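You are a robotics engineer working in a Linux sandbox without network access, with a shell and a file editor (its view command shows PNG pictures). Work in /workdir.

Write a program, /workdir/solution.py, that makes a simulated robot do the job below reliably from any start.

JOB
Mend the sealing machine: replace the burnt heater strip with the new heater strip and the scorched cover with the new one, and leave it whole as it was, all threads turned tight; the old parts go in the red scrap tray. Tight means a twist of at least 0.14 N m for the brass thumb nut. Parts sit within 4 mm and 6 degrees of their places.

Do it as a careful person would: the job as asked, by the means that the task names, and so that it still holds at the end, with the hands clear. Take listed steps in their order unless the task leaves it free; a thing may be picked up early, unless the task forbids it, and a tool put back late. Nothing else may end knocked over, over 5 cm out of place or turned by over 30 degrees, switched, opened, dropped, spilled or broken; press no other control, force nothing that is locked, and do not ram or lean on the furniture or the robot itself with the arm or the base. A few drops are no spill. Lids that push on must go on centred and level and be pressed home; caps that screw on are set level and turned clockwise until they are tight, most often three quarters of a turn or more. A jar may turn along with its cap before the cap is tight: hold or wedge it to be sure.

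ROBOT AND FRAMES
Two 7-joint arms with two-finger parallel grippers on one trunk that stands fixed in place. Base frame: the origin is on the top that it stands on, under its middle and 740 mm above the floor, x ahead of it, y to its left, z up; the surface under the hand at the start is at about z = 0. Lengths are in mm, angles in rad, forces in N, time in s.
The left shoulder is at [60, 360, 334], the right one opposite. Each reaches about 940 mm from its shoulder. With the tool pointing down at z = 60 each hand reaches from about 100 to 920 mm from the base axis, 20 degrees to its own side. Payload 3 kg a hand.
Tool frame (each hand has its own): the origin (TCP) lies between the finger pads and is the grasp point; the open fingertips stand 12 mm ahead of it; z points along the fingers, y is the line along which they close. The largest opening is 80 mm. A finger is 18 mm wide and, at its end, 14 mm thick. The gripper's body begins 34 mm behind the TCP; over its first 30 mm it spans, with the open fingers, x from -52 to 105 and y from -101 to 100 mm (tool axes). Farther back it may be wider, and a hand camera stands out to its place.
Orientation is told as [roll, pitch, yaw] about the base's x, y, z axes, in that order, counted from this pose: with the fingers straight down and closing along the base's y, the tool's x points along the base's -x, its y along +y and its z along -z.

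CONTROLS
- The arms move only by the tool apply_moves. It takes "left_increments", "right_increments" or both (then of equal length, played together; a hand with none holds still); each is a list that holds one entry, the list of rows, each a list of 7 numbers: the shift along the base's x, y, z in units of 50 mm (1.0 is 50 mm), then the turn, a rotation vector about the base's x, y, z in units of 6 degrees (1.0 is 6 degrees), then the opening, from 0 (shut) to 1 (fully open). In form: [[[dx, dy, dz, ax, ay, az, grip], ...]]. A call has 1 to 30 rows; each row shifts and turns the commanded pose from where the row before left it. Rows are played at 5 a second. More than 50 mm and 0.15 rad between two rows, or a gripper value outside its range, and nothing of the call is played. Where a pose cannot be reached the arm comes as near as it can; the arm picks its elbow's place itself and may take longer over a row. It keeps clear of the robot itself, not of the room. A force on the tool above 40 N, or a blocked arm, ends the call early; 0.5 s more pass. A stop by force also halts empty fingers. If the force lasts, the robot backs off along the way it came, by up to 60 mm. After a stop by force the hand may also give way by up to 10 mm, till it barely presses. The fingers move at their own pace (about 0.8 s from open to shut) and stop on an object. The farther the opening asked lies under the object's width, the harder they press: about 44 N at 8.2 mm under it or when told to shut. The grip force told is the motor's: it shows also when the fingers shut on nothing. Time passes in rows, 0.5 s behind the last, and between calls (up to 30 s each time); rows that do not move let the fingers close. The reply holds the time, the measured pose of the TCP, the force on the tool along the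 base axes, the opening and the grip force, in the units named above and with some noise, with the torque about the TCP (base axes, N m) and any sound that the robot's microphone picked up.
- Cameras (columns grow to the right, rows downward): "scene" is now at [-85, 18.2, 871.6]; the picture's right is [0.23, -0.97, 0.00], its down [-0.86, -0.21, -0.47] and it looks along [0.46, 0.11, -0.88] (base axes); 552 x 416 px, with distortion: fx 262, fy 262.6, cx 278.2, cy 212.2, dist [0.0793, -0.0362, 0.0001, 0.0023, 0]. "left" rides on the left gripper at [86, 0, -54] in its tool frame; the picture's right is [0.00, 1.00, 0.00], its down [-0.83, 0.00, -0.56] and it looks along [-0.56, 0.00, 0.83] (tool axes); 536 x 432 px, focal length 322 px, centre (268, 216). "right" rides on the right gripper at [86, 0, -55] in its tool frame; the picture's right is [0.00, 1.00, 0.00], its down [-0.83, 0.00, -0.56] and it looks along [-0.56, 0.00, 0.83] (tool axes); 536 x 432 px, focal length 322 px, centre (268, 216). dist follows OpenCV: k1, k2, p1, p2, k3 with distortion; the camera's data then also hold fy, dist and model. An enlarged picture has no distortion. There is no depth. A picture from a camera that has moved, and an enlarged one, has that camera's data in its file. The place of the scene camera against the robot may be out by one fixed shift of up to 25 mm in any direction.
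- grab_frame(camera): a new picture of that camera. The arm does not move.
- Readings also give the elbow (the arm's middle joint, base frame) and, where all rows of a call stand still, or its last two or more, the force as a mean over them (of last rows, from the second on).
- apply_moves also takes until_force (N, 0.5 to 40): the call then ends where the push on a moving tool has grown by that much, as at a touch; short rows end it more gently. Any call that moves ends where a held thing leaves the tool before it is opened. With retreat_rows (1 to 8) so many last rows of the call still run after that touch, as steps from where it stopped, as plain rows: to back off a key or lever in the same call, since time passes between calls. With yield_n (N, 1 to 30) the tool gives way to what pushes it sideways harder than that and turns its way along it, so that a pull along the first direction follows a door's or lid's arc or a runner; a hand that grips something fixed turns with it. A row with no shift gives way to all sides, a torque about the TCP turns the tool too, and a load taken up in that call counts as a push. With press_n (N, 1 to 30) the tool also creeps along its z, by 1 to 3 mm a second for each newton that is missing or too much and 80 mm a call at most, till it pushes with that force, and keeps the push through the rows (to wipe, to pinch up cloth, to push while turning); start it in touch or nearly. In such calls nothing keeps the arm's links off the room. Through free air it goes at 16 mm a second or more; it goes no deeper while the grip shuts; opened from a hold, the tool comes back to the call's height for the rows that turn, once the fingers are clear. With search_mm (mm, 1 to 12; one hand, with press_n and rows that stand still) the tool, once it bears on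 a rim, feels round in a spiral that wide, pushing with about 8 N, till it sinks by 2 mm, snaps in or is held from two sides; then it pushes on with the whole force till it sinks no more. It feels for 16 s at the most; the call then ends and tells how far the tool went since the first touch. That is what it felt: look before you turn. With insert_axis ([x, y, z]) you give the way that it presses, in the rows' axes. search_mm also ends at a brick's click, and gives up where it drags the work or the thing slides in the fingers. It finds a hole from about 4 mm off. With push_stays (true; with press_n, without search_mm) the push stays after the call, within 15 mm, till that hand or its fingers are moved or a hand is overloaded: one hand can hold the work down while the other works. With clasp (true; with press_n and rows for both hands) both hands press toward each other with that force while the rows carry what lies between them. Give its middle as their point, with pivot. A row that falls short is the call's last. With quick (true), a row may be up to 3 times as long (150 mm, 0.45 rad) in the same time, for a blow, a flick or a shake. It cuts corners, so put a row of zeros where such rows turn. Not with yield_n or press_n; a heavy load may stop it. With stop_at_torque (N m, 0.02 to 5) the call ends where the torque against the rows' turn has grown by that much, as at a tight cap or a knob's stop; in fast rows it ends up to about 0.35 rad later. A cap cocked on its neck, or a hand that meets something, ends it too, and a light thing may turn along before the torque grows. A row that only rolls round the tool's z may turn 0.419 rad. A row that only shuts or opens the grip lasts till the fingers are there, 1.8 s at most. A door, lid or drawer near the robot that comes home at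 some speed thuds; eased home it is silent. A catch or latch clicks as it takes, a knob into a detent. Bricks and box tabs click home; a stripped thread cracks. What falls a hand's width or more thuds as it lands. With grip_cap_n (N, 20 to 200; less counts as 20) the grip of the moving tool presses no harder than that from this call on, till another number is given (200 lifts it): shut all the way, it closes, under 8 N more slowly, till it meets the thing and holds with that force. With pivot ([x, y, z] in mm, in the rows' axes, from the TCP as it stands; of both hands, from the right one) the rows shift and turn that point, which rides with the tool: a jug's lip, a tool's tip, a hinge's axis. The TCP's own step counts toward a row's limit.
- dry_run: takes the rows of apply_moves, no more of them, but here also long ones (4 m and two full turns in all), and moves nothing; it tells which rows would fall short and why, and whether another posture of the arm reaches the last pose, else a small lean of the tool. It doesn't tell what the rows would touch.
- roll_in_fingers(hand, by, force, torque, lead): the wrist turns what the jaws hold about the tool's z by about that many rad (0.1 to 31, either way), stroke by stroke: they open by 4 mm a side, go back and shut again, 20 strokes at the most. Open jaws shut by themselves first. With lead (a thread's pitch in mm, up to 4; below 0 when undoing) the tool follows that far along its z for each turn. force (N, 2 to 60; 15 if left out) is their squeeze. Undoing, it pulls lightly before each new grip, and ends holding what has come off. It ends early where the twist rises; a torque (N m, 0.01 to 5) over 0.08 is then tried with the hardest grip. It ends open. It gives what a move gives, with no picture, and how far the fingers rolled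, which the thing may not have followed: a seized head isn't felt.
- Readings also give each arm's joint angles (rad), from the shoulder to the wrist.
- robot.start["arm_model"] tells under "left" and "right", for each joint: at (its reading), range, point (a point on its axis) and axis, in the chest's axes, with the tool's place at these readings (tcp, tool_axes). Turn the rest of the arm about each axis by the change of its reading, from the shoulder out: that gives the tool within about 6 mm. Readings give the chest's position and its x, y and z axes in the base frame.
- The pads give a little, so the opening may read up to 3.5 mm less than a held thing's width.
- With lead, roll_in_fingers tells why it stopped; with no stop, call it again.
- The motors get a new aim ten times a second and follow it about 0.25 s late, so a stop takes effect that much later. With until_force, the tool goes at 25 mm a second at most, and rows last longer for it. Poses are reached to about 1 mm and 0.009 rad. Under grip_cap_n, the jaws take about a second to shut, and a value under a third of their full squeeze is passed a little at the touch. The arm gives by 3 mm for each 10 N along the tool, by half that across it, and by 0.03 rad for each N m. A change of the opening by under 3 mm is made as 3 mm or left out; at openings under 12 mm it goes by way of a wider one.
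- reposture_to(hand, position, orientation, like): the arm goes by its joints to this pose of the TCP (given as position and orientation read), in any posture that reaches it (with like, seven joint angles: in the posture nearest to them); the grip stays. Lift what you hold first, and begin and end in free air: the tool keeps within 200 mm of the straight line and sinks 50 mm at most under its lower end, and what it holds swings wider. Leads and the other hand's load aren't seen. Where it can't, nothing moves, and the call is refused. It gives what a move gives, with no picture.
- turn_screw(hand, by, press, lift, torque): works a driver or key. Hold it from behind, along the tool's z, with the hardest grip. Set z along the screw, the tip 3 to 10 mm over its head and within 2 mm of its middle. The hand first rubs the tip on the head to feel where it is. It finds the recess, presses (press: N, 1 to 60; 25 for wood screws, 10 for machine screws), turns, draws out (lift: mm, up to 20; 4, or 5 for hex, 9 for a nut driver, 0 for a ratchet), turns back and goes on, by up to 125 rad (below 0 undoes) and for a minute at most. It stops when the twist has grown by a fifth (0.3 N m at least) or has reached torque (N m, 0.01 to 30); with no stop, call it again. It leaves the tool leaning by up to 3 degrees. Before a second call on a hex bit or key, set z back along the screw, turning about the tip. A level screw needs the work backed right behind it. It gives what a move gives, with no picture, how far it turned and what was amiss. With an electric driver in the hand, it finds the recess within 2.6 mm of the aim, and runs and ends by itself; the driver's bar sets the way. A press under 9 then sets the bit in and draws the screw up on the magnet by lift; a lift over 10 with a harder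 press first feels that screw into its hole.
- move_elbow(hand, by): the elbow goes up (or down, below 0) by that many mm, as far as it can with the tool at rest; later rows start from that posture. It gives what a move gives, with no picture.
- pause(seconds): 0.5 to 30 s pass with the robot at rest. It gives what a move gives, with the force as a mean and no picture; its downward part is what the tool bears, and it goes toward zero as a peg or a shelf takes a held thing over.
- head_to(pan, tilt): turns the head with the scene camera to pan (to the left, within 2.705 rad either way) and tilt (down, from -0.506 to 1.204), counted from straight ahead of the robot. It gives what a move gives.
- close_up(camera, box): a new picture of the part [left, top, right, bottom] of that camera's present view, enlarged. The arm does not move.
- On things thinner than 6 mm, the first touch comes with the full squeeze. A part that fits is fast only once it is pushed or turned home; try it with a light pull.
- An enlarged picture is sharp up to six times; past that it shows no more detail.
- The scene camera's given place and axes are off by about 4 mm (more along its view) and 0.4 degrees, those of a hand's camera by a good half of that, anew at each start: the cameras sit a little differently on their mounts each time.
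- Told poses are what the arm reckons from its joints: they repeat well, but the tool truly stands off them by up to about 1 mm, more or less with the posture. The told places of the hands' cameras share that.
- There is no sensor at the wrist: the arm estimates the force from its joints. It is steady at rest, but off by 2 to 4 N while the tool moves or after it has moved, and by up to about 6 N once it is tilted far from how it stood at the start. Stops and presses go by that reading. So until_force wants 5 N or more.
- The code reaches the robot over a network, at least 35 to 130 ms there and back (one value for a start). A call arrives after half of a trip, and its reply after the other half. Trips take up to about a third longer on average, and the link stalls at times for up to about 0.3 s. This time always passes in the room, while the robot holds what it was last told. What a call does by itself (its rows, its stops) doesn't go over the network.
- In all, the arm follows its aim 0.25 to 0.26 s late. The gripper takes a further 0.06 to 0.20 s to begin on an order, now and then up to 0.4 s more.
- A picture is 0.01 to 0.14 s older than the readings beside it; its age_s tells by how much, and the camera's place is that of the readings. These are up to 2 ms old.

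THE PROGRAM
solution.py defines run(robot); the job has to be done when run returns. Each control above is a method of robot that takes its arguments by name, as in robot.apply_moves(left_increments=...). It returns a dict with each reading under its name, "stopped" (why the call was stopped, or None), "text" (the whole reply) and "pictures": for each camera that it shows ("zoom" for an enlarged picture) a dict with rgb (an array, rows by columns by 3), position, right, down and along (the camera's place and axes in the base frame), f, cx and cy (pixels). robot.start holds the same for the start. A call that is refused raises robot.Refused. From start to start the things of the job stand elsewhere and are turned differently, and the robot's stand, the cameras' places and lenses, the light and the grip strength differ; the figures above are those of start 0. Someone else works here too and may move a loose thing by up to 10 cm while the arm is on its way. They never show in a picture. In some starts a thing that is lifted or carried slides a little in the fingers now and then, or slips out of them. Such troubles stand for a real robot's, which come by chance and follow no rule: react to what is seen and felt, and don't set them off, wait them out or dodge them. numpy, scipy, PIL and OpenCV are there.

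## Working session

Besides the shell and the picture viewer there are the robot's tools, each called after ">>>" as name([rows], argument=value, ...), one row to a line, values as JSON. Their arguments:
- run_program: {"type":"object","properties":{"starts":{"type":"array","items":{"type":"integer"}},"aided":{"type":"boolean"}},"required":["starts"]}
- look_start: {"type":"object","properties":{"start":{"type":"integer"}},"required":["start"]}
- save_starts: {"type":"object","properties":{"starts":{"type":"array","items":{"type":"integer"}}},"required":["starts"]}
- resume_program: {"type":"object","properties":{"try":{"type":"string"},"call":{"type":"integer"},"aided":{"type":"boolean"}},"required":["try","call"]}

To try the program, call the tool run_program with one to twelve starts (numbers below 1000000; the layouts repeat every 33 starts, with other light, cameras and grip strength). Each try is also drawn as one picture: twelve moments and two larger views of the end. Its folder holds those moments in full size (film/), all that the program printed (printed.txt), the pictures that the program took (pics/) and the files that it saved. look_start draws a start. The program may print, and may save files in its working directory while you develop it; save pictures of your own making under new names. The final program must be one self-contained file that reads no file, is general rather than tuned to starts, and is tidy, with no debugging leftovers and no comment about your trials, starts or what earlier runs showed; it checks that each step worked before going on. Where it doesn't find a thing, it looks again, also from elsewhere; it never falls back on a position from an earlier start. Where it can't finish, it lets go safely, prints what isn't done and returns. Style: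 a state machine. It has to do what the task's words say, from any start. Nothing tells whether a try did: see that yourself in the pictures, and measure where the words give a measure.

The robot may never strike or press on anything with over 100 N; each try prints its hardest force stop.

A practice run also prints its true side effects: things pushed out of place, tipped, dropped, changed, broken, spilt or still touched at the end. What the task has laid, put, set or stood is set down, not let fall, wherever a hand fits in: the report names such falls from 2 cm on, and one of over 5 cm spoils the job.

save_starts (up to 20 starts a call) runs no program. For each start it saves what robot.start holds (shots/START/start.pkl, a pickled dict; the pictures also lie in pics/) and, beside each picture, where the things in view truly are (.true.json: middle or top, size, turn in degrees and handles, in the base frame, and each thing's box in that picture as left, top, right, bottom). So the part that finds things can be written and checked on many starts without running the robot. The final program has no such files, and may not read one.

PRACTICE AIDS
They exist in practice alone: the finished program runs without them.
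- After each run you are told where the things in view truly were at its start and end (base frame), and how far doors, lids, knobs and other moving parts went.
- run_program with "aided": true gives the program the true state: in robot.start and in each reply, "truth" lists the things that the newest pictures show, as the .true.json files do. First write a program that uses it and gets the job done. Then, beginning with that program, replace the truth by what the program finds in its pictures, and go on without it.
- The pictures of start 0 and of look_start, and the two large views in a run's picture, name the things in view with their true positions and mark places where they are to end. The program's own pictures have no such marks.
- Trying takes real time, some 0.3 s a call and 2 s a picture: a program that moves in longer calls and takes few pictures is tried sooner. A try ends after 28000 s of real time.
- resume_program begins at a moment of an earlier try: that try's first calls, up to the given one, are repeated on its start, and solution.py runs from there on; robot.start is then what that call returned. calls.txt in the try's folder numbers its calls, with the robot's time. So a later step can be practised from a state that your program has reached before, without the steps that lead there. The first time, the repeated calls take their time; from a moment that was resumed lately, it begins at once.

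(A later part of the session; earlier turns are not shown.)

>>> run_program(starts=[100,101,102,103,104,105,106,107,108,109,110,111], aided=true)

```text
start 100: the program ran to its end; ended at 923 s after 496 calls; force stops 1, the hardest at 40 N; side effects: none; picture: runs/034_start100/film.png
truly, at the start (base frame, mm): bar sealer middle [286.0, 125.0, 44.0], turned -90.0 degrees; new heater strip middle [331.0, 453.0, 21.0], turned 5.0 degrees; new cover middle [325.0, 515.0, 15.0], turned 5.0 degrees; clip frame middle [261.0, 125.0, 66.0], turned -90.0 degrees; brass thumb nut middle [262.0, 253.0, 74.0], turned -90.0 degrees; brass thumb nut middle [260.0, -3.0, 74.0], turned -90.0 degrees; burnt heater strip middle [261.0, 125.0, 65.0], turned -90.0 degrees; scorched cover middle [261.0, 125.0, 61.0], turned -90.0 degrees; red scrap tray top [294.0, -122.0, 6.0], turned -90.0 degrees; sealer leaflet middle [572.0, 156.0, 133.0], turned -90.0 degrees; bar sealer arm middle [383.0, 124.0, 122.0], turned to 135.0 degrees (shut 0.0, open 135.0); spares tray middle [327.0, 489.0, 9.0], turned -85.0 degrees
truly, at the end (base frame, mm): bar sealer middle [285.0, 124.0, 44.0], turned -91.0 degrees; new heater strip middle [260.0, 125.0, 64.0], turned -91.0 degrees; new cover middle [260.0, 124.0, 61.0], turned -90.0 degrees; clip frame middle [260.0, 124.0, 66.0], turned -91.0 degrees; brass thumb nut middle [261.0, 252.0, 74.0], turned 89.0 degrees; brass thumb nut middle [259.0, -4.0, 74.0], turned 45.0 degrees; burnt heater strip middle [294.0, -153.0, 9.0], turned 179.0 degrees; scorched cover middle [353.0, -96.0, 15.0], turned 180.0 degrees; red scrap tray top [294.0, -122.0, 6.0], turned -90.0 degrees; red scrap tray middle [294.0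, -122.0, 12.0], turned -90.0 degrees; bar sealer arm middle [382.0, 123.0, 122.0], turned to 135.0 degrees (shut 0.0, open 135.0); sealer leaflet middle [572.0, 156.0, 133.0], turned -90.0 degrees
truly, parts that move: bar sealer arm turns from 0 (shut) to 135 (open) degrees: 135 at the start, 135 to 135 on the way, 135 at the end
The sealer is mended.
t 922.8

start 101: the program ran to its end; ended at 975 s after 503 calls; force stops 0; side effects: none; picture: runs/034_start101/film.png
truly, at the start (base frame, mm): bar sealer middle [289.0, 152.0, 44.0], turned -85.0 degrees; new heater strip middle [307.0, 454.0, 21.0], turned -6.0 degrees; new cover middle [314.0, 516.0, 15.0], turned -6.0 degrees; clip frame middle [264.0, 150.0, 66.0], turned -85.0 degrees; brass thumb nut middle [253.0, 278.0, 74.0], turned -85.0 degrees; brass thumb nut middle [276.0, 23.0, 74.0], turned -85.0 degrees; burnt heater strip middle [264.0, 150.0, 65.0], turned -85.0 degrees; scorched cover middle [264.0, 150.0, 61.0], turned -85.0 degrees; red scrap tray top [255.0, -157.0, 6.0], turned -100.0 degrees; bar sealer arm middle [386.0, 161.0, 122.0], turned to 135.0 degrees (shut 0.0, open 135.0); sealer leaflet middle [560.0, 158.0, 133.0], turned -90.0 degrees; spares tray middle [311.0, 490.0, 9.0], turned -96.0 degrees
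truly, at the end (base frame, mm): bar sealer middle [289.0, 152.0, 44.0], turned -85.0 degrees; new heater strip middle [264.0, 150.0, 64.0], turned -85.0 degrees; new cover middle [263.0, 150.0, 61.0], turned -85.0 degrees; clip frame middle [264.0, 149.0, 66.0], turned -85.0 degrees; brass thumb nut middle [253.0, 277.0, 74.0], turned 47.0 degrees; brass thumb nut middle [275.0, 22.0, 74.0], turned 56.0 degrees; burnt heater strip middle [249.0, -186.0, 9.0], turned 171.0 degrees; scorched cover middle [259.0, -131.0, 15.0], turned 170.0 degrees; red scrap tray top [255.0, -157.0, 6.0], turned -100.0 degrees; red scrap tray middle [255.0, -157.0, 12.0], turned -100.0 degrees; bar sealer arm middle [385.0, 160.0, 122.0], turned to 135.0 degrees (shut 0.0, open 135.0); sealer leaflet middle [560.0, 158.0, 133.0], turned -90.0 degrees
truly, parts that move: bar sealer arm turns from 0 (shut) to 135 (open) degrees: 135 at the start, 135 to 135 on the way, 135 at the end
The sealer is mended.
t 975.4

start 102: the program ran to its end; ended at 1040 s after 544 calls; force stops 0; side effects: none; picture: runs/034_start102/film.png
truly, at the start (base frame, mm): bar sealer middle [236.0, 151.0, 44.0], turned -87.0 degrees; new heater strip middle [295.0, 435.0, 21.0], turned -6.0 degrees; new cover middle [302.0, 497.0, 15.0], turned -6.0 degrees; clip frame middle [211.0, 149.0, 66.0], turned -87.0 degrees; brass thumb nut middle [204.0, 277.0, 74.0], turned -87.0 degrees; brass thumb nut middle [219.0, 22.0, 74.0], turned -87.0 degrees; burnt heater strip middle [211.0, 149.0, 65.0], turned -87.0 degrees; scorched cover middle [211.0, 149.0, 61.0], turned -87.0 degrees; red scrap tray top [372.0, -163.0, 6.0], turned -95.0 degrees; sealer leaflet middle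 [519.0, 157.0, 133.0], turned -90.0 degrees; bar sealer arm middle [333.0, 156.0, 122.0], turned to 135.0 degrees (shut 0.0, open 135.0); spares tray middle [299.0, 471.0, 9.0], turned -96.0 degrees; red scrap tray middle [372.0, -163.0, 12.0], turned -95.0 degrees
truly, at the end (base frame, mm): bar sealer middle [236.0, 150.0, 44.0], turned -87.0 degrees; new heater strip middle [210.0, 149.0, 64.0], turned -87.0 degrees; new cover middle [211.0, 149.0, 61.0], turned -87.0 degrees; clip frame middle [211.0, 149.0, 66.0], turned -87.0 degrees; brass thumb nut middle [204.0, 277.0, 74.0], turned -173.0 degrees; brass thumb nut middle [218.0, 21.0, 74.0], turned 54.0 degrees; burnt heater strip middle [369.0, -194.0, 9.0], turned 175.0 degrees; scorched cover middle [375.0, -136.0, 15.0], turned 176.0 degrees; red scrap tray top [372.0, -162.0, 6.0], turned -95.0 degrees; red scrap tray middle [372.0, -162.0, 12.0], turned -95.0 degrees; sealer leaflet middle [519.0, 157.0, 133.0], turned -90.0 degrees
truly, parts that move: bar sealer arm turns from 0 (shut) to 135 (open) degrees: 135 at the start, 135 to 135 on the way, 135 at the end
The sealer is mended.
t 1039.5

start 103: the program ran to its end; ended at 926 s after 483 calls; force stops 0; side effects: none; picture: runs/034_start103/film.png
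truly, at the start (base frame, mm): bar sealer middle [274.0, 157.0, 44.0], turned -90.0 degrees; new heater strip middle [331.0, 432.0, 21.0], turned 3.0 degrees; new cover middle [328.0, 494.0, 15.0], turned 3.0 degrees; clip frame middle [249.0, 157.0, 66.0], turned -90.0 degrees; brass thumb nut middle [249.0, 285.0, 74.0], turned -90.0 degrees; brass thumb nut middle [248.0, 29.0, 74.0], turned -90.0 degrees; burnt heater strip middle [249.0, 157.0, 65.0], turned -90.0 degrees; scorched cover middle [249.0, 157.0, 61.0], turned -90.0 degrees; red scrap tray top [264.0, -164.0, 6.0], turned -85.0 degrees; bar sealer arm middle [371.0, 156.0, 122.0], turned to 135.0 degrees (shut 0.0, open 135.0); spares tray middle [329.0, 468.0, 9.0], turned -87.0 degrees; sealer leaflet middle [544.0, 161.0, 133.0], turned -90.0 degrees
truly, at the end (base frame, mm): bar sealer middle [273.0, 156.0, 44.0], turned -91.0 degrees; new heater strip middle [248.0, 157.0, 64.0], turned -90.0 degrees; new cover middle [248.0, 157.0, 61.0], turned -91.0 degrees; clip frame middle [248.0, 157.0, 66.0], turned -91.0 degrees; brass thumb nut middle [250.0, 285.0, 74.0], turned 166.0 degrees; brass thumb nut middle [246.0, 29.0, 74.0], turned -138.0 degrees; burnt heater strip middle [269.0, -195.0, 9.0], turned -175.0 degrees; scorched cover middle [263.0, -138.0, 15.0], turned -175.0 degrees; red scrap tray top [264.0, -164.0, 6.0], turned -85.0 degrees; red scrap tray middle [264.0, -164.0, 12.0], turned -85.0 degrees; bar sealer arm middle [370.0, 155.0, 122.0], turned to 135.0 degrees (shut 0.0, open 135.0); sealer leaflet middle [544.0, 161.0, 133.0], turned -90.0 degrees
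truly, parts that move: bar sealer arm turns from 0 (shut) to 135 (open) degrees: 135 at the start, 135 to 135 on the way, 135 at the end
The sealer is mended.
t 925.5

start 104: the program ran to its end; ended at 999 s after 515 calls; force stops 0; side effects: none; picture: runs/034_start104/film.png
truly, at the start (base frame, mm): bar sealer middle [228.0, 122.0, 44.0], turned -93.0 degrees; new heater strip middle [281.0, 413.0, 21.0], turned 0.0 degrees; new cover middle [282.0, 475.0, 15.0], turned 0.0 degrees; clip frame middle [203.0, 123.0, 66.0], turned -93.0 degrees; brass thumb nut middle [210.0, 251.0, 74.0], turned -93.0 degrees; brass thumb nut middle [196.0, -5.0, 74.0], turned -93.0 degrees; burnt heater strip middle [203.0, 123.0, 65.0], turned -93.0 degrees; scorched cover middle [203.0, 123.0, 61.0], turned -93.0 degrees; red scrap tray top [225.0, -146.0, 6.0], turned -92.0 degrees; sealer leaflet middle [500.0, 152.0, 133.0], turned -90.0 degrees; bar sealer arm middle [325.0, 116.0, 122.0], turned to 135.0 degrees (shut 0.0, open 135.0); spares tray middle [281.0, 449.0, 9.0], turned -90.0 degrees
truly, at the end (base frame, mm): bar sealer middle [227.0, 121.0, 44.0], turned -93.0 degrees; new heater strip middle [202.0, 123.0, 64.0], turned -93.0 degrees; new cover middle [202.0, 122.0, 61.0], turned -93.0 degrees; clip frame middle [202.0, 122.0, 66.0], turned -93.0 degrees; brass thumb nut middle [209.0, 250.0, 74.0], turned -144.0 degrees; brass thumb nut middle [195.0, -6.0, 74.0], turned 3.0 degrees; burnt heater strip middle [225.0, -176.0, 9.0], turned 178.0 degrees; scorched cover middle [284.0, -121.0, 15.0], turned 178.0 degrees; red scrap tray top [225.0, -146.0, 6.0], turned -92.0 degrees; red scrap tray middle [225.0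, -146.0, 12.0], turned -92.0 degrees; bar sealer arm middle [324.0, 116.0, 122.0], turned to 135.0 degrees (shut 0.0, open 135.0); sealer leaflet middle [500.0, 152.0, 133.0], turned -90.0 degrees
truly, parts that move: bar sealer arm turns from 0 (shut) to 135 (open) degrees: 135 at the start, 135 to 135 on the way, 135 at the end
The sealer is mended.
t 998.8

start 105: the program ran to its end; ended at 919 s after 493 calls; force stops 0; side effects: none; picture: runs/034_start105/film.png
truly, at the start (base frame, mm): bar sealer middle [285.0, 133.0, 44.0], turned -94.0 degrees; new heater strip middle [289.0, 458.0, 21.0], turned 14.0 degrees; new cover middle [273.0, 518.0, 15.0], turned 14.0 degrees; clip frame middle [260.0, 135.0, 66.0], turned -94.0 degrees; brass thumb nut middle [268.0, 263.0, 74.0], turned -94.0 degrees; brass thumb nut middle [252.0, 7.0, 74.0], turned -94.0 degrees; burnt heater strip middle [260.0, 135.0, 65.0], turned -94.0 degrees; scorched cover middle [260.0, 135.0, 61.0], turned -94.0 degrees; red scrap tray top [283.0, -155.0, 6.0], turned -80.0 degrees; bar sealer arm middle [382.0, 127.0, 122.0], turned to 135.0 degrees (shut 0.0, open 135.0); sealer leaflet middle [582.0, 176.0, 133.0], turned -90.0 degrees; spares tray middle [280.0, 493.0, 9.0], turned -76.0 degrees; red scrap tray middle [283.0, -155.0, 12.0], turned -80.0 degrees
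truly, at the end (base frame, mm): bar sealer middle [285.0, 134.0, 44.0], turned -94.0 degrees; new heater strip middle [260.0, 136.0, 64.0], turned -94.0 degrees; new cover middle [260.0, 135.0, 61.0], turned -94.0 degrees; clip frame middle [260.0, 136.0, 66.0], turned -94.0 degrees; brass thumb nut middle [268.0, 263.0, 74.0], turned -135.0 degrees; brass thumb nut middle [252.0, 8.0, 74.0], turned -134.0 degrees; burnt heater strip middle [290.0, -187.0, 9.0], turned -170.0 degrees; scorched cover middle [279.0, -129.0, 15.0], turned -169.0 degrees; red scrap tray top [283.0, -155.0, 6.0], turned -80.0 degrees; red scrap tray middle [283.0, -155.0, 12.0], turned -80.0 degrees; sealer leaflet middle [582.0, 176.0, 133.0], turned -90.0 degrees; bar sealer arm middle [382.0, 128.0, 122.0], turned to 135.0 degrees (shut 0.0, open 135.0)
truly, parts that move: bar sealer arm turns from 0 (shut) to 135 (open) degrees: 135 at the start, 135 to 135 on the way, 135 at the end
The sealer is mended.
t 918.6

start 106: the program ran to its end; ended at 927 s after 492 calls; force stops 0; side effects: none; picture: runs/034_start106/film.png
truly, at the start (base frame, mm): bar sealer middle [272.0, 152.0, 44.0], turned -91.0 degrees; new heater strip middle [360.0, 442.0, 21.0], turned -6.0 degrees; new cover middle [367.0, 504.0, 15.0], turned -6.0 degrees; clip frame middle [247.0, 152.0, 66.0], turned -91.0 degrees; brass thumb nut middle [248.0, 280.0, 74.0], turned -91.0 degrees; brass thumb nut middle [246.0, 24.0, 74.0], turned -91.0 degrees; burnt heater strip middle [247.0, 152.0, 65.0], turned -91.0 degrees; scorched cover middle [247.0, 152.0, 61.0], turned -91.0 degrees; red scrap tray top [247.0, -129.0, 6.0], turned -82.0 degrees; sealer leaflet middle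 [551.0, 154.0, 133.0], turned -89.0 degrees; bar sealer arm middle [369.0, 151.0, 122.0], turned to 135.0 degrees (shut 0.0, open 135.0); spares tray middle [364.0, 478.0, 9.0], turned -96.0 degrees
truly, at the end (base frame, mm): bar sealer middle [271.0, 152.0, 44.0], turned -91.0 degrees; new heater strip middle [246.0, 152.0, 64.0], turned -91.0 degrees; new cover middle [246.0, 152.0, 61.0], turned -91.0 degrees; clip frame middle [246.0, 152.0, 66.0], turned -91.0 degrees; brass thumb nut middle [248.0, 280.0, 74.0], turned -66.0 degrees; brass thumb nut middle [245.0, 24.0, 74.0], turned -130.0 degrees; burnt heater strip middle [251.0, -160.0, 9.0], turned -172.0 degrees; scorched cover middle [241.0, -105.0, 15.0], turned -172.0 degrees; red scrap tray top [247.0, -129.0, 6.0], turned -82.0 degrees; red scrap tray middle [247.0, -129.0, 12.0], turned -82.0 degrees; bar sealer arm middle [368.0, 150.0, 122.0], turned to 135.0 degrees (shut 0.0, open 135.0); sealer leaflet middle [551.0, 154.0, 133.0], turned -89.0 degrees; spares tray middle [364.0, 478.0, 9.0], turned -96.0 degrees
truly, parts that move: bar sealer arm turns from 0 (shut) to 135 (open) degrees: 135 at the start, 135 to 135 on the way, 135 at the end
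The sealer is mended.
t 926.6

start 107: the program ran to its end; ended at 939 s after 484 calls; force stops 0; side effects: none; picture: runs/034_start107/film.png
truly, at the start (base frame, mm): bar sealer middle [284.0, 114.0, 44.0], turned -94.0 degrees; new heater strip middle [287.0, 461.0, 21.0], turned 12.0 degrees; new cover middle [275.0, 522.0, 15.0], turned 12.0 degrees; clip frame middle [259.0, 115.0, 66.0], turned -94.0 degrees; brass thumb nut middle [267.0, 243.0, 74.0], turned -94.0 degrees; brass thumb nut middle [251.0, -13.0, 74.0], turned -94.0 degrees; burnt heater strip middle [259.0, 115.0, 65.0], turned -94.0 degrees; scorched cover middle [259.0, 115.0, 61.0], turned -94.0 degrees; red scrap tray top [253.0, -160.0, 6.0], turned -101.0 degrees; bar sealer arm middle [380.0, 107.0, 122.0], turned to 135.0 degrees (shut 0.0, open 135.0); sealer leaflet middle [578.0, 159.0, 133.0], turned -89.0 degrees; spares tray middle [280.0, 497.0, 9.0], turned -78.0 degrees
truly, at the end (base frame, mm): bar sealer middle [283.0, 114.0, 44.0], turned -94.0 degrees; new heater strip middle [258.0, 115.0, 64.0], turned -94.0 degrees; new cover middle [258.0, 115.0, 61.0], turned -94.0 degrees; clip frame middle [258.0, 116.0, 66.0], turned -94.0 degrees; brass thumb nut middle [266.0, 243.0, 74.0], turned -139.0 degrees; brass thumb nut middle [250.0, -12.0, 74.0], turned 134.0 degrees; burnt heater strip middle [249.0, -190.0, 9.0], turned 169.0 degrees; scorched cover middle [289.0, -137.0, 15.0], turned 170.0 degrees; red scrap tray top [253.0, -160.0, 6.0], turned -101.0 degrees; red scrap tray middle [253.0, -160.0, 12.0], turned -101.0 degrees; bar sealer arm middle [380.0, 108.0, 122.0], turned to 135.0 degrees (shut 0.0, open 135.0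); sealer leaflet middle [578.0, 159.0, 133.0], turned -89.0 degrees
truly, parts that move: bar sealer arm turns from 0 (shut) to 135 (open) degrees: 135 at the start, 135 to 135 on the way, 135 at the end
The sealer is mended.
t 939.2

start 108: the program ran to its end; ended at 996 s after 507 calls; force stops 0; side effects: none; picture: runs/034_start108/film.png
truly, at the start (base frame, mm): bar sealer middle [270.0, 158.0, 44.0], turned -90.0 degrees; new heater strip middle [265.0, 436.0, 21.0], turned -3.0 degrees; new cover middle [269.0, 498.0, 15.0], turned -3.0 degrees; clip frame middle [245.0, 158.0, 66.0], turned -90.0 degrees; brass thumb nut middle [245.0, 286.0, 74.0], turned -90.0 degrees; brass thumb nut middle [245.0, 30.0, 74.0], turned -90.0 degrees; burnt heater strip middle [245.0, 158.0, 65.0], turned -90.0 degrees; scorched cover middle [245.0, 158.0, 61.0], turned -90.0 degrees; red scrap tray top [239.0, -97.0, 6.0], turned -86.0 degrees; bar sealer arm middle [367.0, 158.0, 122.0], turned to 135.0 degrees (shut 0.0, open 135.0); sealer leaflet middle [571.0, 151.0, 133.0], turned -91.0 degrees; red scrap tray middle [239.0, -97.0, 12.0], turned -86.0 degrees; spares tray middle [267.0, 472.0, 9.0], turned -93.0 degrees
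truly, at the end (base frame, mm): bar sealer middle [270.0, 158.0, 44.0], turned -90.0 degrees; new heater strip middle [245.0, 159.0, 64.0], turned -90.0 degrees; new cover middle [245.0, 158.0, 61.0], turned -90.0 degrees; clip frame middle [245.0, 158.0, 66.0], turned -90.0 degrees; brass thumb nut middle [245.0, 286.0, 74.0], turned -133.0 degrees; brass thumb nut middle [244.0, 30.0, 74.0], turned -129.0 degrees; burnt heater strip middle [242.0, -128.0, 9.0], turned -176.0 degrees; scorched cover middle [178.0, -75.0, 15.0], turned -177.0 degrees; red scrap tray top [239.0, -97.0, 6.0], turned -86.0 degrees; red scrap tray middle [239.0, -97.0, 12.0], turned -86.0 degrees; bar sealer arm middle [367.0, 158.0, 122.0], turned to 135.0 degrees (shut 0.0, open 135.0); sealer leaflet middle [571.0, 151.0, 133.0], turned -91.0 degrees
truly, parts that move: bar sealer arm turns from 0 (shut) to 135 (open) degrees: 135 at the start, 135 to 135 on the way, 135 at the end
The sealer is mended.
t 995.6

start 109: the program ran to its end; ended at 962 s after 488 calls; force stops 0; side effects: none; picture: runs/034_start109/film.png
truly, at the start (base frame, mm): bar sealer middle [270.0, 158.0, 44.0], turned -90.0 degrees; new heater strip middle [322.0, 457.0, 21.0], turned 3.0 degrees; new cover middle [319.0, 519.0, 15.0], turned 3.0 degrees; clip frame middle [245.0, 158.0, 66.0], turned -90.0 degrees; brass thumb nut middle [245.0, 286.0, 74.0], turned -90.0 degrees; brass thumb nut middle [245.0, 30.0, 74.0], turned -90.0 degrees; burnt heater strip middle [245.0, 158.0, 65.0], turned -90.0 degrees; scorched cover middle [245.0, 158.0, 61.0], turned -90.0 degrees; red scrap tray top [266.0, -155.0, 6.0], turned -90.0 degrees; sealer leaflet middle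 [520.0, 155.0, 133.0], turned -93.0 degrees; bar sealer arm middle [367.0, 158.0, 122.0], turned to 135.0 degrees (shut 0.0, open 135.0); spares tray middle [320.0, 493.0, 9.0], turned -87.0 degrees
truly, at the end (base frame, mm): bar sealer middle [269.0, 157.0, 44.0], turned -90.0 degrees; new heater strip middle [243.0, 158.0, 64.0], turned -90.0 degrees; new cover middle [244.0, 157.0, 61.0], turned -90.0 degrees; clip frame middle [244.0, 158.0, 66.0], turned -90.0 degrees; brass thumb nut middle [244.0, 286.0, 74.0], turned -5.0 degrees; brass thumb nut middle [243.0, 30.0, 74.0], turned -130.0 degrees; burnt heater strip middle [265.0, -185.0, 9.0], turned 180.0 degrees; scorched cover middle [264.0, -129.0, 15.0], turned 179.0 degrees; red scrap tray top [266.0, -155.0, 6.0], turned -90.0 degrees; red scrap tray middle [266.0, -155.0, 12.0], turned -90.0 degrees; bar sealer arm middle [366.0, 157.0, 122.0], turned to 135.0 degrees (shut 0.0, open 135.0); sealer leaflet middle [520.0, 155.0, 133.0], turned -93.0 degrees
truly, parts that move: bar sealer arm turns from 0 (shut) to 135 (open) degrees: 135 at the start, 135 to 135 on the way, 135 at the end
The sealer is mended.
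t 961.6

start 110: the program ran to its end; ended at 941 s after 503 calls; force stops 0; side effects: none; picture: runs/034_start110/film.png
truly, at the start (base frame, mm): bar sealer middle [287.0, 121.0, 44.0], turned -90.0 degrees; new heater strip middle [279.0, 439.0, 21.0], turned -8.0 degrees; new cover middle [287.0, 501.0, 15.0], turned -8.0 degrees; clip frame middle [262.0, 121.0, 66.0], turned -90.0 degrees; brass thumb nut middle [261.0, 249.0, 74.0], turned -90.0 degrees; brass thumb nut middle [262.0, -7.0, 74.0], turned -90.0 degrees; burnt heater strip middle [262.0, 121.0, 65.0], turned -90.0 degrees; scorched cover middle [262.0, 121.0, 61.0], turned -90.0 degrees; red scrap tray top [295.0, -156.0, 6.0], turned -85.0 degrees; sealer leaflet middle [538.0, 159.0, 133.0], turned -91.0 degrees; spares tray middle [284.0, 475.0, 9.0], turned -98.0 degrees; bar sealer arm middle [384.0, 122.0, 122.0], turned to 135.0 degrees (shut 0.0, open 135.0)
truly, at the end (base frame, mm): bar sealer middle [286.0, 120.0, 44.0], turned -90.0 degrees; new heater strip middle [261.0, 119.0, 64.0], turned -90.0 degrees; new cover middle [261.0, 119.0, 61.0], turned -90.0 degrees; clip frame middle [261.0, 120.0, 66.0], turned -90.0 degrees; brass thumb nut middle [261.0, 248.0, 74.0], turned -137.0 degrees; brass thumb nut middle [262.0, -8.0, 74.0], turned 51.0 degrees; burnt heater strip middle [297.0, -187.0, 9.0], turned -175.0 degrees; scorched cover middle [349.0, -125.0, 15.0], turned -175.0 degrees; red scrap tray top [295.0, -156.0, 6.0], turned -85.0 degrees; red scrap tray middle [295.0, -156.0, 12.0], turned -85.0 degrees; bar sealer arm middle [383.0, 120.0, 122.0], turned to 135.0 degrees (shut 0.0, open 135.0); sealer leaflet middle [538.0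, 159.0, 133.0], turned -91.0 degrees
truly, parts that move: bar sealer arm turns from 0 (shut) to 135 (open) degrees: 135 at the start, 135 to 135 on the way, 135 at the end
The sealer is mended.
t 940.8

start 111: the program ran to its end; ended at 958 s after 506 calls; force stops 0; side effects: none; picture: runs/034_start111/film.png
truly, at the start (base frame, mm): bar sealer middle [270.0, 158.0, 44.0], turned -90.0 degrees; new heater strip middle [307.0, 433.0, 21.0], turned 5.0 degrees; new cover middle [301.0, 495.0, 15.0], turned 5.0 degrees; clip frame middle [245.0, 158.0, 66.0], turned -90.0 degrees; brass thumb nut middle [245.0, 286.0, 74.0], turned -90.0 degrees; brass thumb nut middle [245.0, 30.0, 74.0], turned -90.0 degrees; burnt heater strip middle [245.0, 158.0, 65.0], turned -90.0 degrees; scorched cover middle [245.0, 158.0, 61.0], turned -90.0 degrees; red scrap tray top [273.0, -139.0, 6.0], turned -77.0 degrees; bar sealer arm middle [367.0, 158.0, 122.0], turned to 135.0 degrees (shut 0.0, open 135.0); sealer leaflet middle [558.0, 150.0, 133.0], turned -89.0 degrees; spares tray middle [303.0, 469.0, 9.0], turned -85.0 degrees; red scrap tray middle [273.0, -139.0, 12.0], turned -77.0 degrees
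truly, at the end (base frame, mm): bar sealer middle [269.0, 158.0, 44.0], turned -90.0 degrees; new heater strip middle [244.0, 159.0, 64.0], turned -90.0 degrees; new cover middle [244.0, 158.0, 61.0], turned -90.0 degrees; clip frame middle [244.0, 158.0, 66.0], turned -90.0 degrees; brass thumb nut middle [244.0, 286.0, 74.0], turned 15.0 degrees; brass thumb nut middle [244.0, 30.0, 74.0], turned -129.0 degrees; burnt heater strip middle [282.0, -170.0, 9.0], turned -167.0 degrees; scorched cover middle [270.0, -113.0, 15.0], turned -167.0 degrees; red scrap tray top [273.0, -139.0, 6.0], turned -77.0 degrees; red scrap tray middle [273.0, -139.0, 12.0], turned -77.0 degrees; bar sealer arm middle [366.0, 158.0, 122.0], turned to 135.0 degrees (shut 0.0, open 135.0); sealer leaflet middle [558.0, 150.0, 133.0], turned -89.0 degrees
truly, parts that move: bar sealer arm turns from 0 (shut) to 135 (open) degrees: 135 at the start, 135 to 135 on the way, 135 at the end
The sealer is mended.
t 957.9
```

```bash
cd /workdir; cut -c1-150 /tmp/longs.out; grep -n "#48[3-9]" runs/034_start100/log.txt | cut -c1-250
```

```text
s0.68 (2nd m0.82 s0.63 l0 d78)  0 02924 clip frame     v4 sure=0 m0.88 lie 0 tilt   0 z  6.0 | err [-147.5   50.3   -6. ] tilt 43 z-1.0 68s
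s0.98 (2nd m0.83 s0.59 l0 d21)  1 03011 clip frame     v3 sure=1 m1.23 lie 0 tilt   8 z 15.3 | err [-0.7  0.4 -0.8] tilt 8 z6.0 42s
s0.92 (2nd m0.76 s0.67 l2 d19)  2 03011 scorched cover v3 sure=1 m1.06 lie 2 tilt 180 z  0.0 | err [-1.6  1.1  0. ] tilt 180 z0.0 35s
s0.92 (2nd m0.72 s0.57 l0 d35)  3 03011 scorched cover v3 sure=1 m1.07 lie 2 tilt 180 z  0.0 | err [-0.5 -0.   0. ] tilt 180 z0.0 32s
s0.97 (2nd m0.89 s0.90 l1 d1)  4 03012 burnt strip    v3 sure=1 m1.07 lie 2 tilt 180 z 22.0 | err [-0.4  0.5 -1.5] tilt 180 z23.0 58s
s0.96 (2nd m1.09 s0.88 l0 d8)  5 03014 new strip      v3 sure=1 m1.16 lie 0 tilt   0 z  0.0 | err [-2.2 -0.1 -0.5] tilt 0 z0.0 58s
s0.98 (2nd m1.01 s0.77 l0 d10)  6 03015 clip frame     v3 sure=1 m1.20 lie 0 tilt   8 z 18.7 | err [0.7 0.6 1.6] tilt 7 z6.0 45s
s0.94 (2nd m0.73 s0.55 l0 d24)  7 03015 scorched cover v3 sure=1 m1.17 lie 0 tilt   0 z  0.0 | err [ 0.5  0.9 -0. ] tilt 0 z0.0 35s
s0.98 (2nd m0.98 s0.96 l3 d0)  8 03016 burnt strip    v3 sure=1 m1.11 lie 2 tilt 175 z 19.4 | err [ 0.4 -0.7  0.8] tilt 167 z6.0 57s
s0.98 (2nd m1.09 s0.97 l2 d0)  9 03017 new strip      v3 sure=1 m1.20 lie 0 tilt   0 z  0.0 | err [ 1.2 -1.3 -0.5] tilt 0 z0.0 54s
s0.94 (2nd m1.03 s0.92 l2 d0) 11 03019 burnt strip    v3 sure=1 m1.13 lie 0 tilt   0 z  0.0 | err [ 1.6  1.1 -0.5] tilt 0 z0.0 55s
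s0.92 (2nd m0.99 s0.76 l0 d6) 12 03021 clip frame     v3 sure=1 m1.16 lie 0 tilt  15 z 31.6 | err [-0.3 -1.1 -0.8] tilt 16 z6.0 42s
s0.94 (2nd m0.93 s0.71 l0 d15) 13 03021 scorched cover v3 sure=1 m1.08 lie 2 tilt 180 z  0.0 | err [-0.6 -0.3  0. ] tilt 180 z0.0 36s
s0.96 (2nd m0.96 s0.75 l0 d15) 14 03021 scorched cover v3 sure=1 m1.10 lie 2 tilt 180 z  0.0 | no truth 36s
s0.96 (2nd m1.04 s0.93 l2 d6) 15 03022 new strip      v3 sure=1 m1.16 lie 0 tilt   0 z  0.0 | err [-0.4 -1.3 -0.5] tilt 0 z0.0 57s
s0.96 (2nd m1.03 s0.95 l2 d0) 16 03025 burnt strip    v3 sure=1 m1.16 lie 0 tilt   7 z 18.4 | err [-1.6  0.9  0.9] tilt 7 z0.0 57s
s0.98 (2nd m1.07 s0.97 l2 d0) 17 03025 new strip      v3 sure=1 m1.19 lie 0 tilt   0 z  0.0 | err [ 0.3 -0.9 -0.5] tilt 0 z0.0 47s
s0.96 (2nd m1.02 s0.88 l3 d2) 18 03026 new strip      v3 sure=1 m1.08 lie 1 tilt  90 z  0.0 | err [ 1.4 -0.1  0. ] tilt 90 z0.0 51s
19 few views
s0.94 (2nd m0.73 s0.75 l0 d8) 22 0311012 clip frame     v3 sure=1 m1.10 lie 0 tilt   0 z  0.0 | err [0.5 0.2 0. ] tilt 0 z0.0 44s
s0.77 (2nd m0.00 s0.00 l0 d0) 25 0330 sealer         v4 sure=0 m0.98 lie 0 tilt   0 z  0.0 | no truth 3s
s0.97 (2nd m1.08 s0.87 l0 d9) 26 03310 burnt strip    v3 sure=1 m1.17 lie 0 tilt   1 z 25.2 | err [-0.3 -0.   0.7] tilt 0 z24.0 58s
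s0.98 (2nd m1.16 s0.94 l0 d12) 27 03310 new strip      v3 sure=1 m1.20 lie 0 tilt   0 z  0.0 | err [ 0.4 -0.4 -0.5] tilt 0 z0.0 52s
s0.98 (2nd m0.78 s0.83 l0 d187) 30 03310 new cover      v3 sure=1 m1.18 lie 0 tilt   0 z  0.0 | err [ 0.1 -0.6  0. ] tilt 0 z0.0 28s
s0.90 (2nd m0.90 s0.75 l2 d16) 31 03310 clip frame     v3 sure=1 m1.12 lie 0 tilt   2 z 24.2 | err [-1.9 -0.3  0.2] tilt 0 z24.0 40s
s0.96 (2nd m1.08 s0.87 l0 d7) 32 03312 burnt strip    v3 sure=1 m1.17 lie 0 tilt   0 z  0.0 | err [-0.5  0.  -0.5] tilt 0 z0.0 52s
s0.98 (2nd m1.16 s0.97 l0 d10) 33 03312 new strip      v3 sure=1 m1.19 lie 0 tilt   7 z  7.1 | err [0.8 0.8 0.6] tilt 7 z0.0 49s
s0.97 (2nd m1.03 s0.80 l0 d12) 34 03315 clip frame     v3 sure=1 m1.20 lie 0 tilt   7 z 17.9 | err [0.2 0.3 0.8] tilt 6 z6.0 37s
s0.89 (2nd m0.84 s0.61 l0 d8) 35 03315 scorched cover v3 sure=1 m1.03 lie 2 tilt 180 z  0.0 | err [ 0.7  0.4 -0. ] tilt 180 z0.0 29s
s0.96 (2nd m0.90 s0.93 l1 d1) 39 03315 burnt strip    v3 sure=1 m1.06 lie 2 tilt 172 z 18.5 | err [ 0.9  0.2 -0.1] tilt 172 z0.0 55s
s0.97 (2nd m1.09 s0.96 l2 d1) 40 03315 new strip      v3 sure=1 m1.19 lie 0 tilt   4 z 62.8 | err [-0.6 -0.2 -0.7] tilt 9 z58.0 50s
s0.98 (2nd m1.08 s0.97 l2 d0) 42 03317 new strip      v3 sure=1 m1.19 lie 0 tilt   0 z  0.0 | err [ 2.4 -0.3 -0.5] tilt 0 z0.0 53s
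s0.97 (2nd m1.12 s0.98 l2 d0) 44 0332 new strip      v3 sure=1 m1.21 lie 0 tilt  15 z 37.6 | err [-1.6  0.7  3. ] tilt 17 z0.0 53s
s0.91 (2nd m0.86 s0.78 l2 d13) 50 03321 scorched cover v3 sure=1 m1.01 lie 2 tilt 180 z  6.0 | err [0.1 0.1 0. ] tilt 180 z6.0 32s
s0.98 (2nd m1.10 s0.97 l2 d0) 53 03321 burnt strip    v3 sure=1 m1.20 lie 0 tilt   0 z  0.0 | err [-0.1  0.1 -0.5] tilt 0 z0.0 57s
s0.97 (2nd m1.03 s0.95 l2 d11) 54 03325 burnt strip    v3 sure=1 m1.06 lie 2 tilt 166 z 37.5 | err [-1.5  0.7 -0. ] tilt 167 z6.0 55s
s0.98 (2nd m1.09 s0.97 l2 d0) 55 03325 new strip      v3 sure=1 m1.20 lie 0 tilt   0 z  0.0 | err [ 0.5 -0.5 -0.5] tilt 0 z0.0 56s
s0.89 (2nd m0.88 s0.71 l0 d17) 58 03325 new cover      v4 sure=1 m1.04 lie 2 tilt 180 z  0.0 | err [ 0.6 -0.4  0. ] tilt 180 z0.0 46s
s0.90 (2nd m0.78 s0.84 l0 d190) 59 03325 new cover      v3 sure=1 m1.05 lie 2 tilt 180 z  0.0 | err [ 0.6 -0.8  0. ] tilt 180 z0.0 29s
s0.87 (2nd m0.77 s0.68 l1 d199) 60 03328 scorched cover v4 sure=1 m0.97 lie 2 tilt 161 z  3.4 | err [ 1.  -0.7 -0.1] tilt 161 z-3.0 50s
s0.90 (2nd m0.73 s0.58 l0 d8) 61 03328 scorched cover v3 sure=1 m1.02 lie 2 tilt 180 z  0.0 | err [ 0.4 -1.4  0. ] tilt 180 z0.0 34s
s0.96 (2nd m1.09 s0.95 l3 d1) 62 03331 new strip      v3 sure=1 m1.09 lie 1 tilt  90 z 52.0 | err [ 0.3 -0.9  0. ] tilt 90 z52.0 55s
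s0.95 (2nd m1.01 s0.87 l2 d11) 63 03331 new strip      v3 sure=1 m1.10 lie 2 tilt 166 z 34.7 | err [-1.6 -2.  -0.9] tilt 155 z0.0 56s
827:  #483 898.3 R apply n21 [259.9, 124.1, 75.8] [89.3  0.   0.1] F [0.5, -0.5, 0.7] Tz -0.05 w 28.6 q [ 0.8  0.4 -0.2] {'until_force': 6.0} stopped in row 16 (right hand): the force on the tool changed by as much as was asked; the 
828:  #484 900.4 R apply n8 [260.1, 124.3, 75.6] [89.3  0.   0. ] F [0.8, -3.2, 9.8] Tz -0.08 w 28.3 q [ 0.8  0.4 -0.2] {'press_n': 12}  
829:  #485 902.6 R apply n8 [260.1, 124.4, 75.5] [89.3  0.   0. ] F [-0.4, -6.1, 17.4] Tz -0.06 w 28.3 q [ 0.8  0.4 -0.2] {'press_n': 19}  
830:  #486 903.7 R apply n8 [260.1, 124.3, 74.9] [89.3  0.   0.2] F [0.8, -0.5, 0.2] Tz 0.04 w 28.6 q [ 0.8  0.4 -0.2] {'press_n': 24} stopped in row 3 (right hand): the force on the tool passed its limit at 40 N (the reading {'heard': 'snap'}
831:  #487 905.5 R apply n6 [260.1, 124.4, 74.6] [89.3  0.   0.1] F [0.4, -1.1, 2.6] Tz 0.02 w 28.5 q [ 0.8  0.4 -0.2] {'press_n': 2}  
832:  #488 907.6 R apply n8 [260.2, 123.7, 144.2] [89.3  0.   0.2] F [0.5, 0.1, 0.6] Tz -0.06 w 28.6 q [ 0.7  0.4 -0.2]   
```

```bash
cd /workdir; grep -n "SOUGHT\|DROP\|STATE\|PRINT\|< hover\|fit left nut" runs/033_start2/log.txt | sed -n '/left_nut_off/,$p' | head -30 | cut -c1-200; cat tools/show.py | head -30
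```

```text
233:== STATE left_nut_off call 114 t 228.9
240:    fit left nut pic [24, 26] d (0.2 0.3 -0.2 | 0.0 0.0 0.00) s0.84 n71 sp [0.02 0.02 0.03] truth err [-0.5 -0.  -0.2] 0.25 tilt 0
241:    fit left nut pic [24, 26] d (0.3 -0.4 -0.7 | -0.0 -0.0 0.00) s0.59 n46 sp [0.02 0.04 0.05] truth err [0.2 0.2 0.6] 0.25 tilt 0
242:    fit left nut pic [24, 26] d (0.3 0.3 0.9 | -0.0 0.0 0.00) s0.45 n37 sp [0.02 0.02 0.05] truth err [-0.5  0.   3.4] 0.25 tilt 0
243:    fit left nut pic [24, 26] d (0.3 0.3 -0.1 | -0.0 -0.0 0.00) s0.45 n37 sp [0.02 0.02 0.05] truth err [-0.5  0.1  3.6] 0.25 tilt 0
244:    fit left nut pic [24, 26] d (0.5 -0.4 -0.2 | 0.0 0.0 0.00) s0.31 n25 sp [0.02 0.04 0.07] truth err [0.2 0.3 4.8] 0.25 tilt 0
278:    fit left nut pic [27] d (0.0 0.0 0.2 | -0.0 0.0 0.00) s0.80 n63 sp [0.   0.1  0.08] truth err [-0.9  0.3  0.5] 69.21 tilt 0
279:    fit left nut pic [27] d (-0.0 0.0 -1.8 | -0.0 0.0 0.00) s0.80 n63 sp [0.   0.1  0.08] truth err [-0.9  0.3  0.6] 69.21 tilt 0
280:    fit left nut pic [27] d (0.0 0.0 0.2 | -0.0 0.0 0.00) s0.80 n63 sp [0.   0.1  0.08] truth err [-0.9  0.3  0.5] 69.21 tilt 0
281:    fit left nut pic [27] d (-0.0 0.0 -0.6 | -0.0 -0.0 -0.00) s0.28 n16 sp [0.   0.17 0.21] truth err [-0.9  0.3 -3.3] 69.21 tilt 0
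282:    fit left nut pic [27] d (0.0 0.0 2.3 | -0.0 0.0 -0.00) s0.26 n15 sp [0.   0.17 0.22] truth err [-0.9  0.3 -3.4] 69.21 tilt 0
283:    fit left nut pic [27] d (-0.0 0.0 -0.7 | -0.0 -0.0 0.00) s0.36 n22 sp [0.   0.15 0.17] truth err [-0.9  0.3 -9.4] 69.21 tilt 0
292:    fit left nut pic [28] d (-0.3 -0.5 0.1 | -0.0 -0.0 -0.00) s0.81 n66 sp [0.4  0.14 0.65] truth err [-1.2 -0.2  0.1] 69.25 tilt 0
293:    fit left nut pic [28] d (-0.3 -0.5 0.1 | -0.0 -0.0 -0.00) s0.81 n66 sp [0.4  0.14 0.65] truth err [-1.2 -0.2  0.1] 69.25 tilt 0
294:    fit left nut pic [28] d (-0.3 0.4 0.1 | -0.0 -0.0 -0.00) s0.85 n68 sp [0.49 0.28 0.67] truth err [-0.9  0.3  0.1] -21.75 tilt 0
295:    fit left nut pic [28] d (0.2 0.9 -0.0 | -0.0 -0.0 -0.00) s0.54 n35 sp [0.34 0.45 0.69] truth err [-59.2  -7.6  -0. ] -21.75 tilt 0
296:    fit left nut pic [28] d (-0.7 4.1 -0.1 | -0.0 0.0 0.00) s0.82 n43 sp [0.3  0.39 0.68] truth err [-56.8  -0.9  -0.1] -21.75 tilt 0
297:    fit left nut pic [28] d (0.7 -2.0 0.0 | 0.0 0.0 -0.00) s0.32 n24 sp [0.68 0.97 0.69] truth err [35.9 42.9  0. ] 69.25 tilt 0
298:    fit left nut pic [28] d (-3.9 -0.1 -0.0 | -0.0 -0.0 0.00) s0.64 n23 sp [0.4  0.66 0.7 ] truth err [-51.6  71.9  -0. ] 69.25 tilt 0
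301:== STATE old_strip_out call 166 t 359.4
304:  < hover burnt strip  -> (-27.0 0.0 7.5 | 180.0 -22.0 180.00) [0.2s]
374:== STATE find_spares call 191 t 399.5
393:== STATE new_strip_on call 199 t 409.0
396:  < hover new strip  -> (-35.0 0.0 7.5 | 180.0 -30.0 180.00) [0.2s]
413:DROP new strip (255.2 170.0 147.9 | -0.0 -0.1 -71.48)
416:PRINT new_strip_on: the new strip has left the fingers.
417:== STATE retrieve call 214 t 434.4
425:SOUGHT new strip lie 0 (162.0 161.6 37.6 | 5.4 -13.5 -27.97) truth err [-1.   0.6 37.6] 0.03 tilt 17
427:== STATE new_strip_on call 224 t 463.4
433:  < hover new strip  -> (-35.0 0.0 7.5 | 180.0 -30.0 180.00) [0.5s]
from off import *
# show.py run scale pic[:fitindex] ...
r=Run(sys.argv[1]); sc=float(sys.argv[2]); ims=[]
for a in sys.argv[3:]:
    n,k=(list(map(int,a.split(':')))+[0])[:2]; F=r.fits(n); v=r.view(n)
    if not F or k<0: ims.append(cv2.resize(v.rgb[:,:,::-1].astype(np.uint8),None,fx=sc,fy=sc)); continue
    f=F[k]; part=ALL.get(f['part']); inhand=part is not None and part.name==v.p['load']; v=r.view(n,not inhand)
    so=part.solids if part else STUD
    ims.append(marked(v,so,f['pose'],[] if inhand or not part else r.room(f).things(part,ALL.get(v.p['load'])),scale=sc))
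sheet(ims,min(len(ims),3 if sc<=1 else 2))
```

```bash
cd /workdir; grep -n "SOUGHT\|DROP\|STATE\|PRINT\|< hover\|fit left nut" runs/033_start2/log.txt | sed -n '/DROP left nut/,$p' | head -24 | cut -c1-200
```

```text
535:DROP left nut (247.6 151.7 91.3 | -0.0 -0.1 73.97)
538:PRINT left_nut_on: the left nut has left the fingers.
539:== STATE retrieve call 284 t 592.5
547:SOUGHT left nut lie 0 (214.3 141.8 0.0 | 0.0 0.0 81.19) truth err [-1.7 -0.2  0. ] 71.19 tilt 180
549:== STATE left_nut_on call 294 t 606.3
554:  < hover left nut  -> (0.0 0.0 15.5 | 180.0 -16.0 180.00) [0.3s]
555:    fit left nut pic [59] d (-3.1 -0.0 -0.0 | 0.0 -0.0 0.00) s0.82 n45 sp [0.44 0.42 0.7 ] truth err [ 1.3  0.1 -0. ] -4.34 tilt 180
556:    fit left nut pic [59] d (-1.9 -0.1 -0.0 | 0.0 -0.0 0.00) s0.82 n45 sp [0.44 0.42 0.7 ] truth err [ 1.4  0.1 -0. ] -4.34 tilt 180
557:    fit left nut pic [59] d (-1.1 0.7 -0.0 | 0.0 -0.0 0.00) s0.54 n30 sp [0.61 0.41 0.7 ] truth err [-5.4 -1.9 -0. ] -4.34 tilt 180
558:    fit left nut pic [59] d (-0.0 0.0 0.0 | 0.0 0.0 -0.00) s0.00 n0 sp [inf inf inf] truth err [ 15.1 -42.2   0. ] -4.34 tilt 180
559:    fit left nut pic [59] d (0.0 0.0 0.0 | 0.0 0.0 -0.00) s0.00 n0 sp [inf inf inf] truth err [ 22.3 -42.2   0. ] -4.34 tilt 180
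560:    fit left nut pic [59] d (0.0 0.0 0.0 | 0.0 0.0 -0.00) s0.00 n0 sp [inf inf inf] truth err [-68.7  42.2 -52. ] -21.34 tilt 0
561:    fit left nut pic [59] d (0.0 0.0 0.0 | 0.0 0.0 -0.00) s0.00 n0 sp [inf inf inf] truth err [11.5  2.2  0. ] -4.34 tilt 180
564:    fit left nut pic [60] d (0.0 -0.0 0.0 | 0.0 0.0 0.00) s0.00 n0 sp [inf inf inf] truth err [1.3 0.1 0. ] -4.34 tilt 180
565:    fit left nut pic [60] d (0.0 -0.0 0.0 | 0.0 0.0 0.00) s0.00 n0 sp [inf inf inf] truth err [  8.5 -68.3   0. ] -4.34 tilt 180
566:    fit left nut pic [60] d (0.0 0.0 0.0 | 0.0 0.0 0.00) s0.00 n0 sp [inf inf inf] truth err [-21.5 -34.7   0. ] -4.34 tilt 180
567:    fit left nut pic [60] d (0.0 0.0 0.0 | 0.0 0.0 0.00) s0.00 n0 sp [inf inf inf] truth err [-16.7 -33.5   0. ] -4.34 tilt 180
568:    fit left nut pic [60] d (-0.0 0.0 0.0 | 0.0 0.0 0.00) s0.00 n0 sp [inf inf inf] truth err [-96.9   6.5 -52. ] -21.34 tilt 0
569:    fit left nut pic [60] d (0.0 -0.0 0.0 | 0.0 0.0 0.00) s0.00 n0 sp [inf inf inf] truth err [-22.7  24.1   0. ] -4.34 tilt 180
570:    fit left nut pic [60] d (0.0 0.0 0.0 | 0.0 0.0 0.00) s0.00 n0 sp [inf inf inf] truth err [ 43.3 -44.3   0. ] -4.34 tilt 180
571:PRINT left_nut_on: the left nut is not seen where it was left.
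572:== STATE retrieve call 301 t 622.9
585:SOUGHT left nut lie 0 (214.8 141.8 0.0 | 0.0 0.0 -174.21) truth err [-1.2 -0.2  0. ] -4.21 tilt 180
587:== STATE left_nut_on call 318 t 654.9
```

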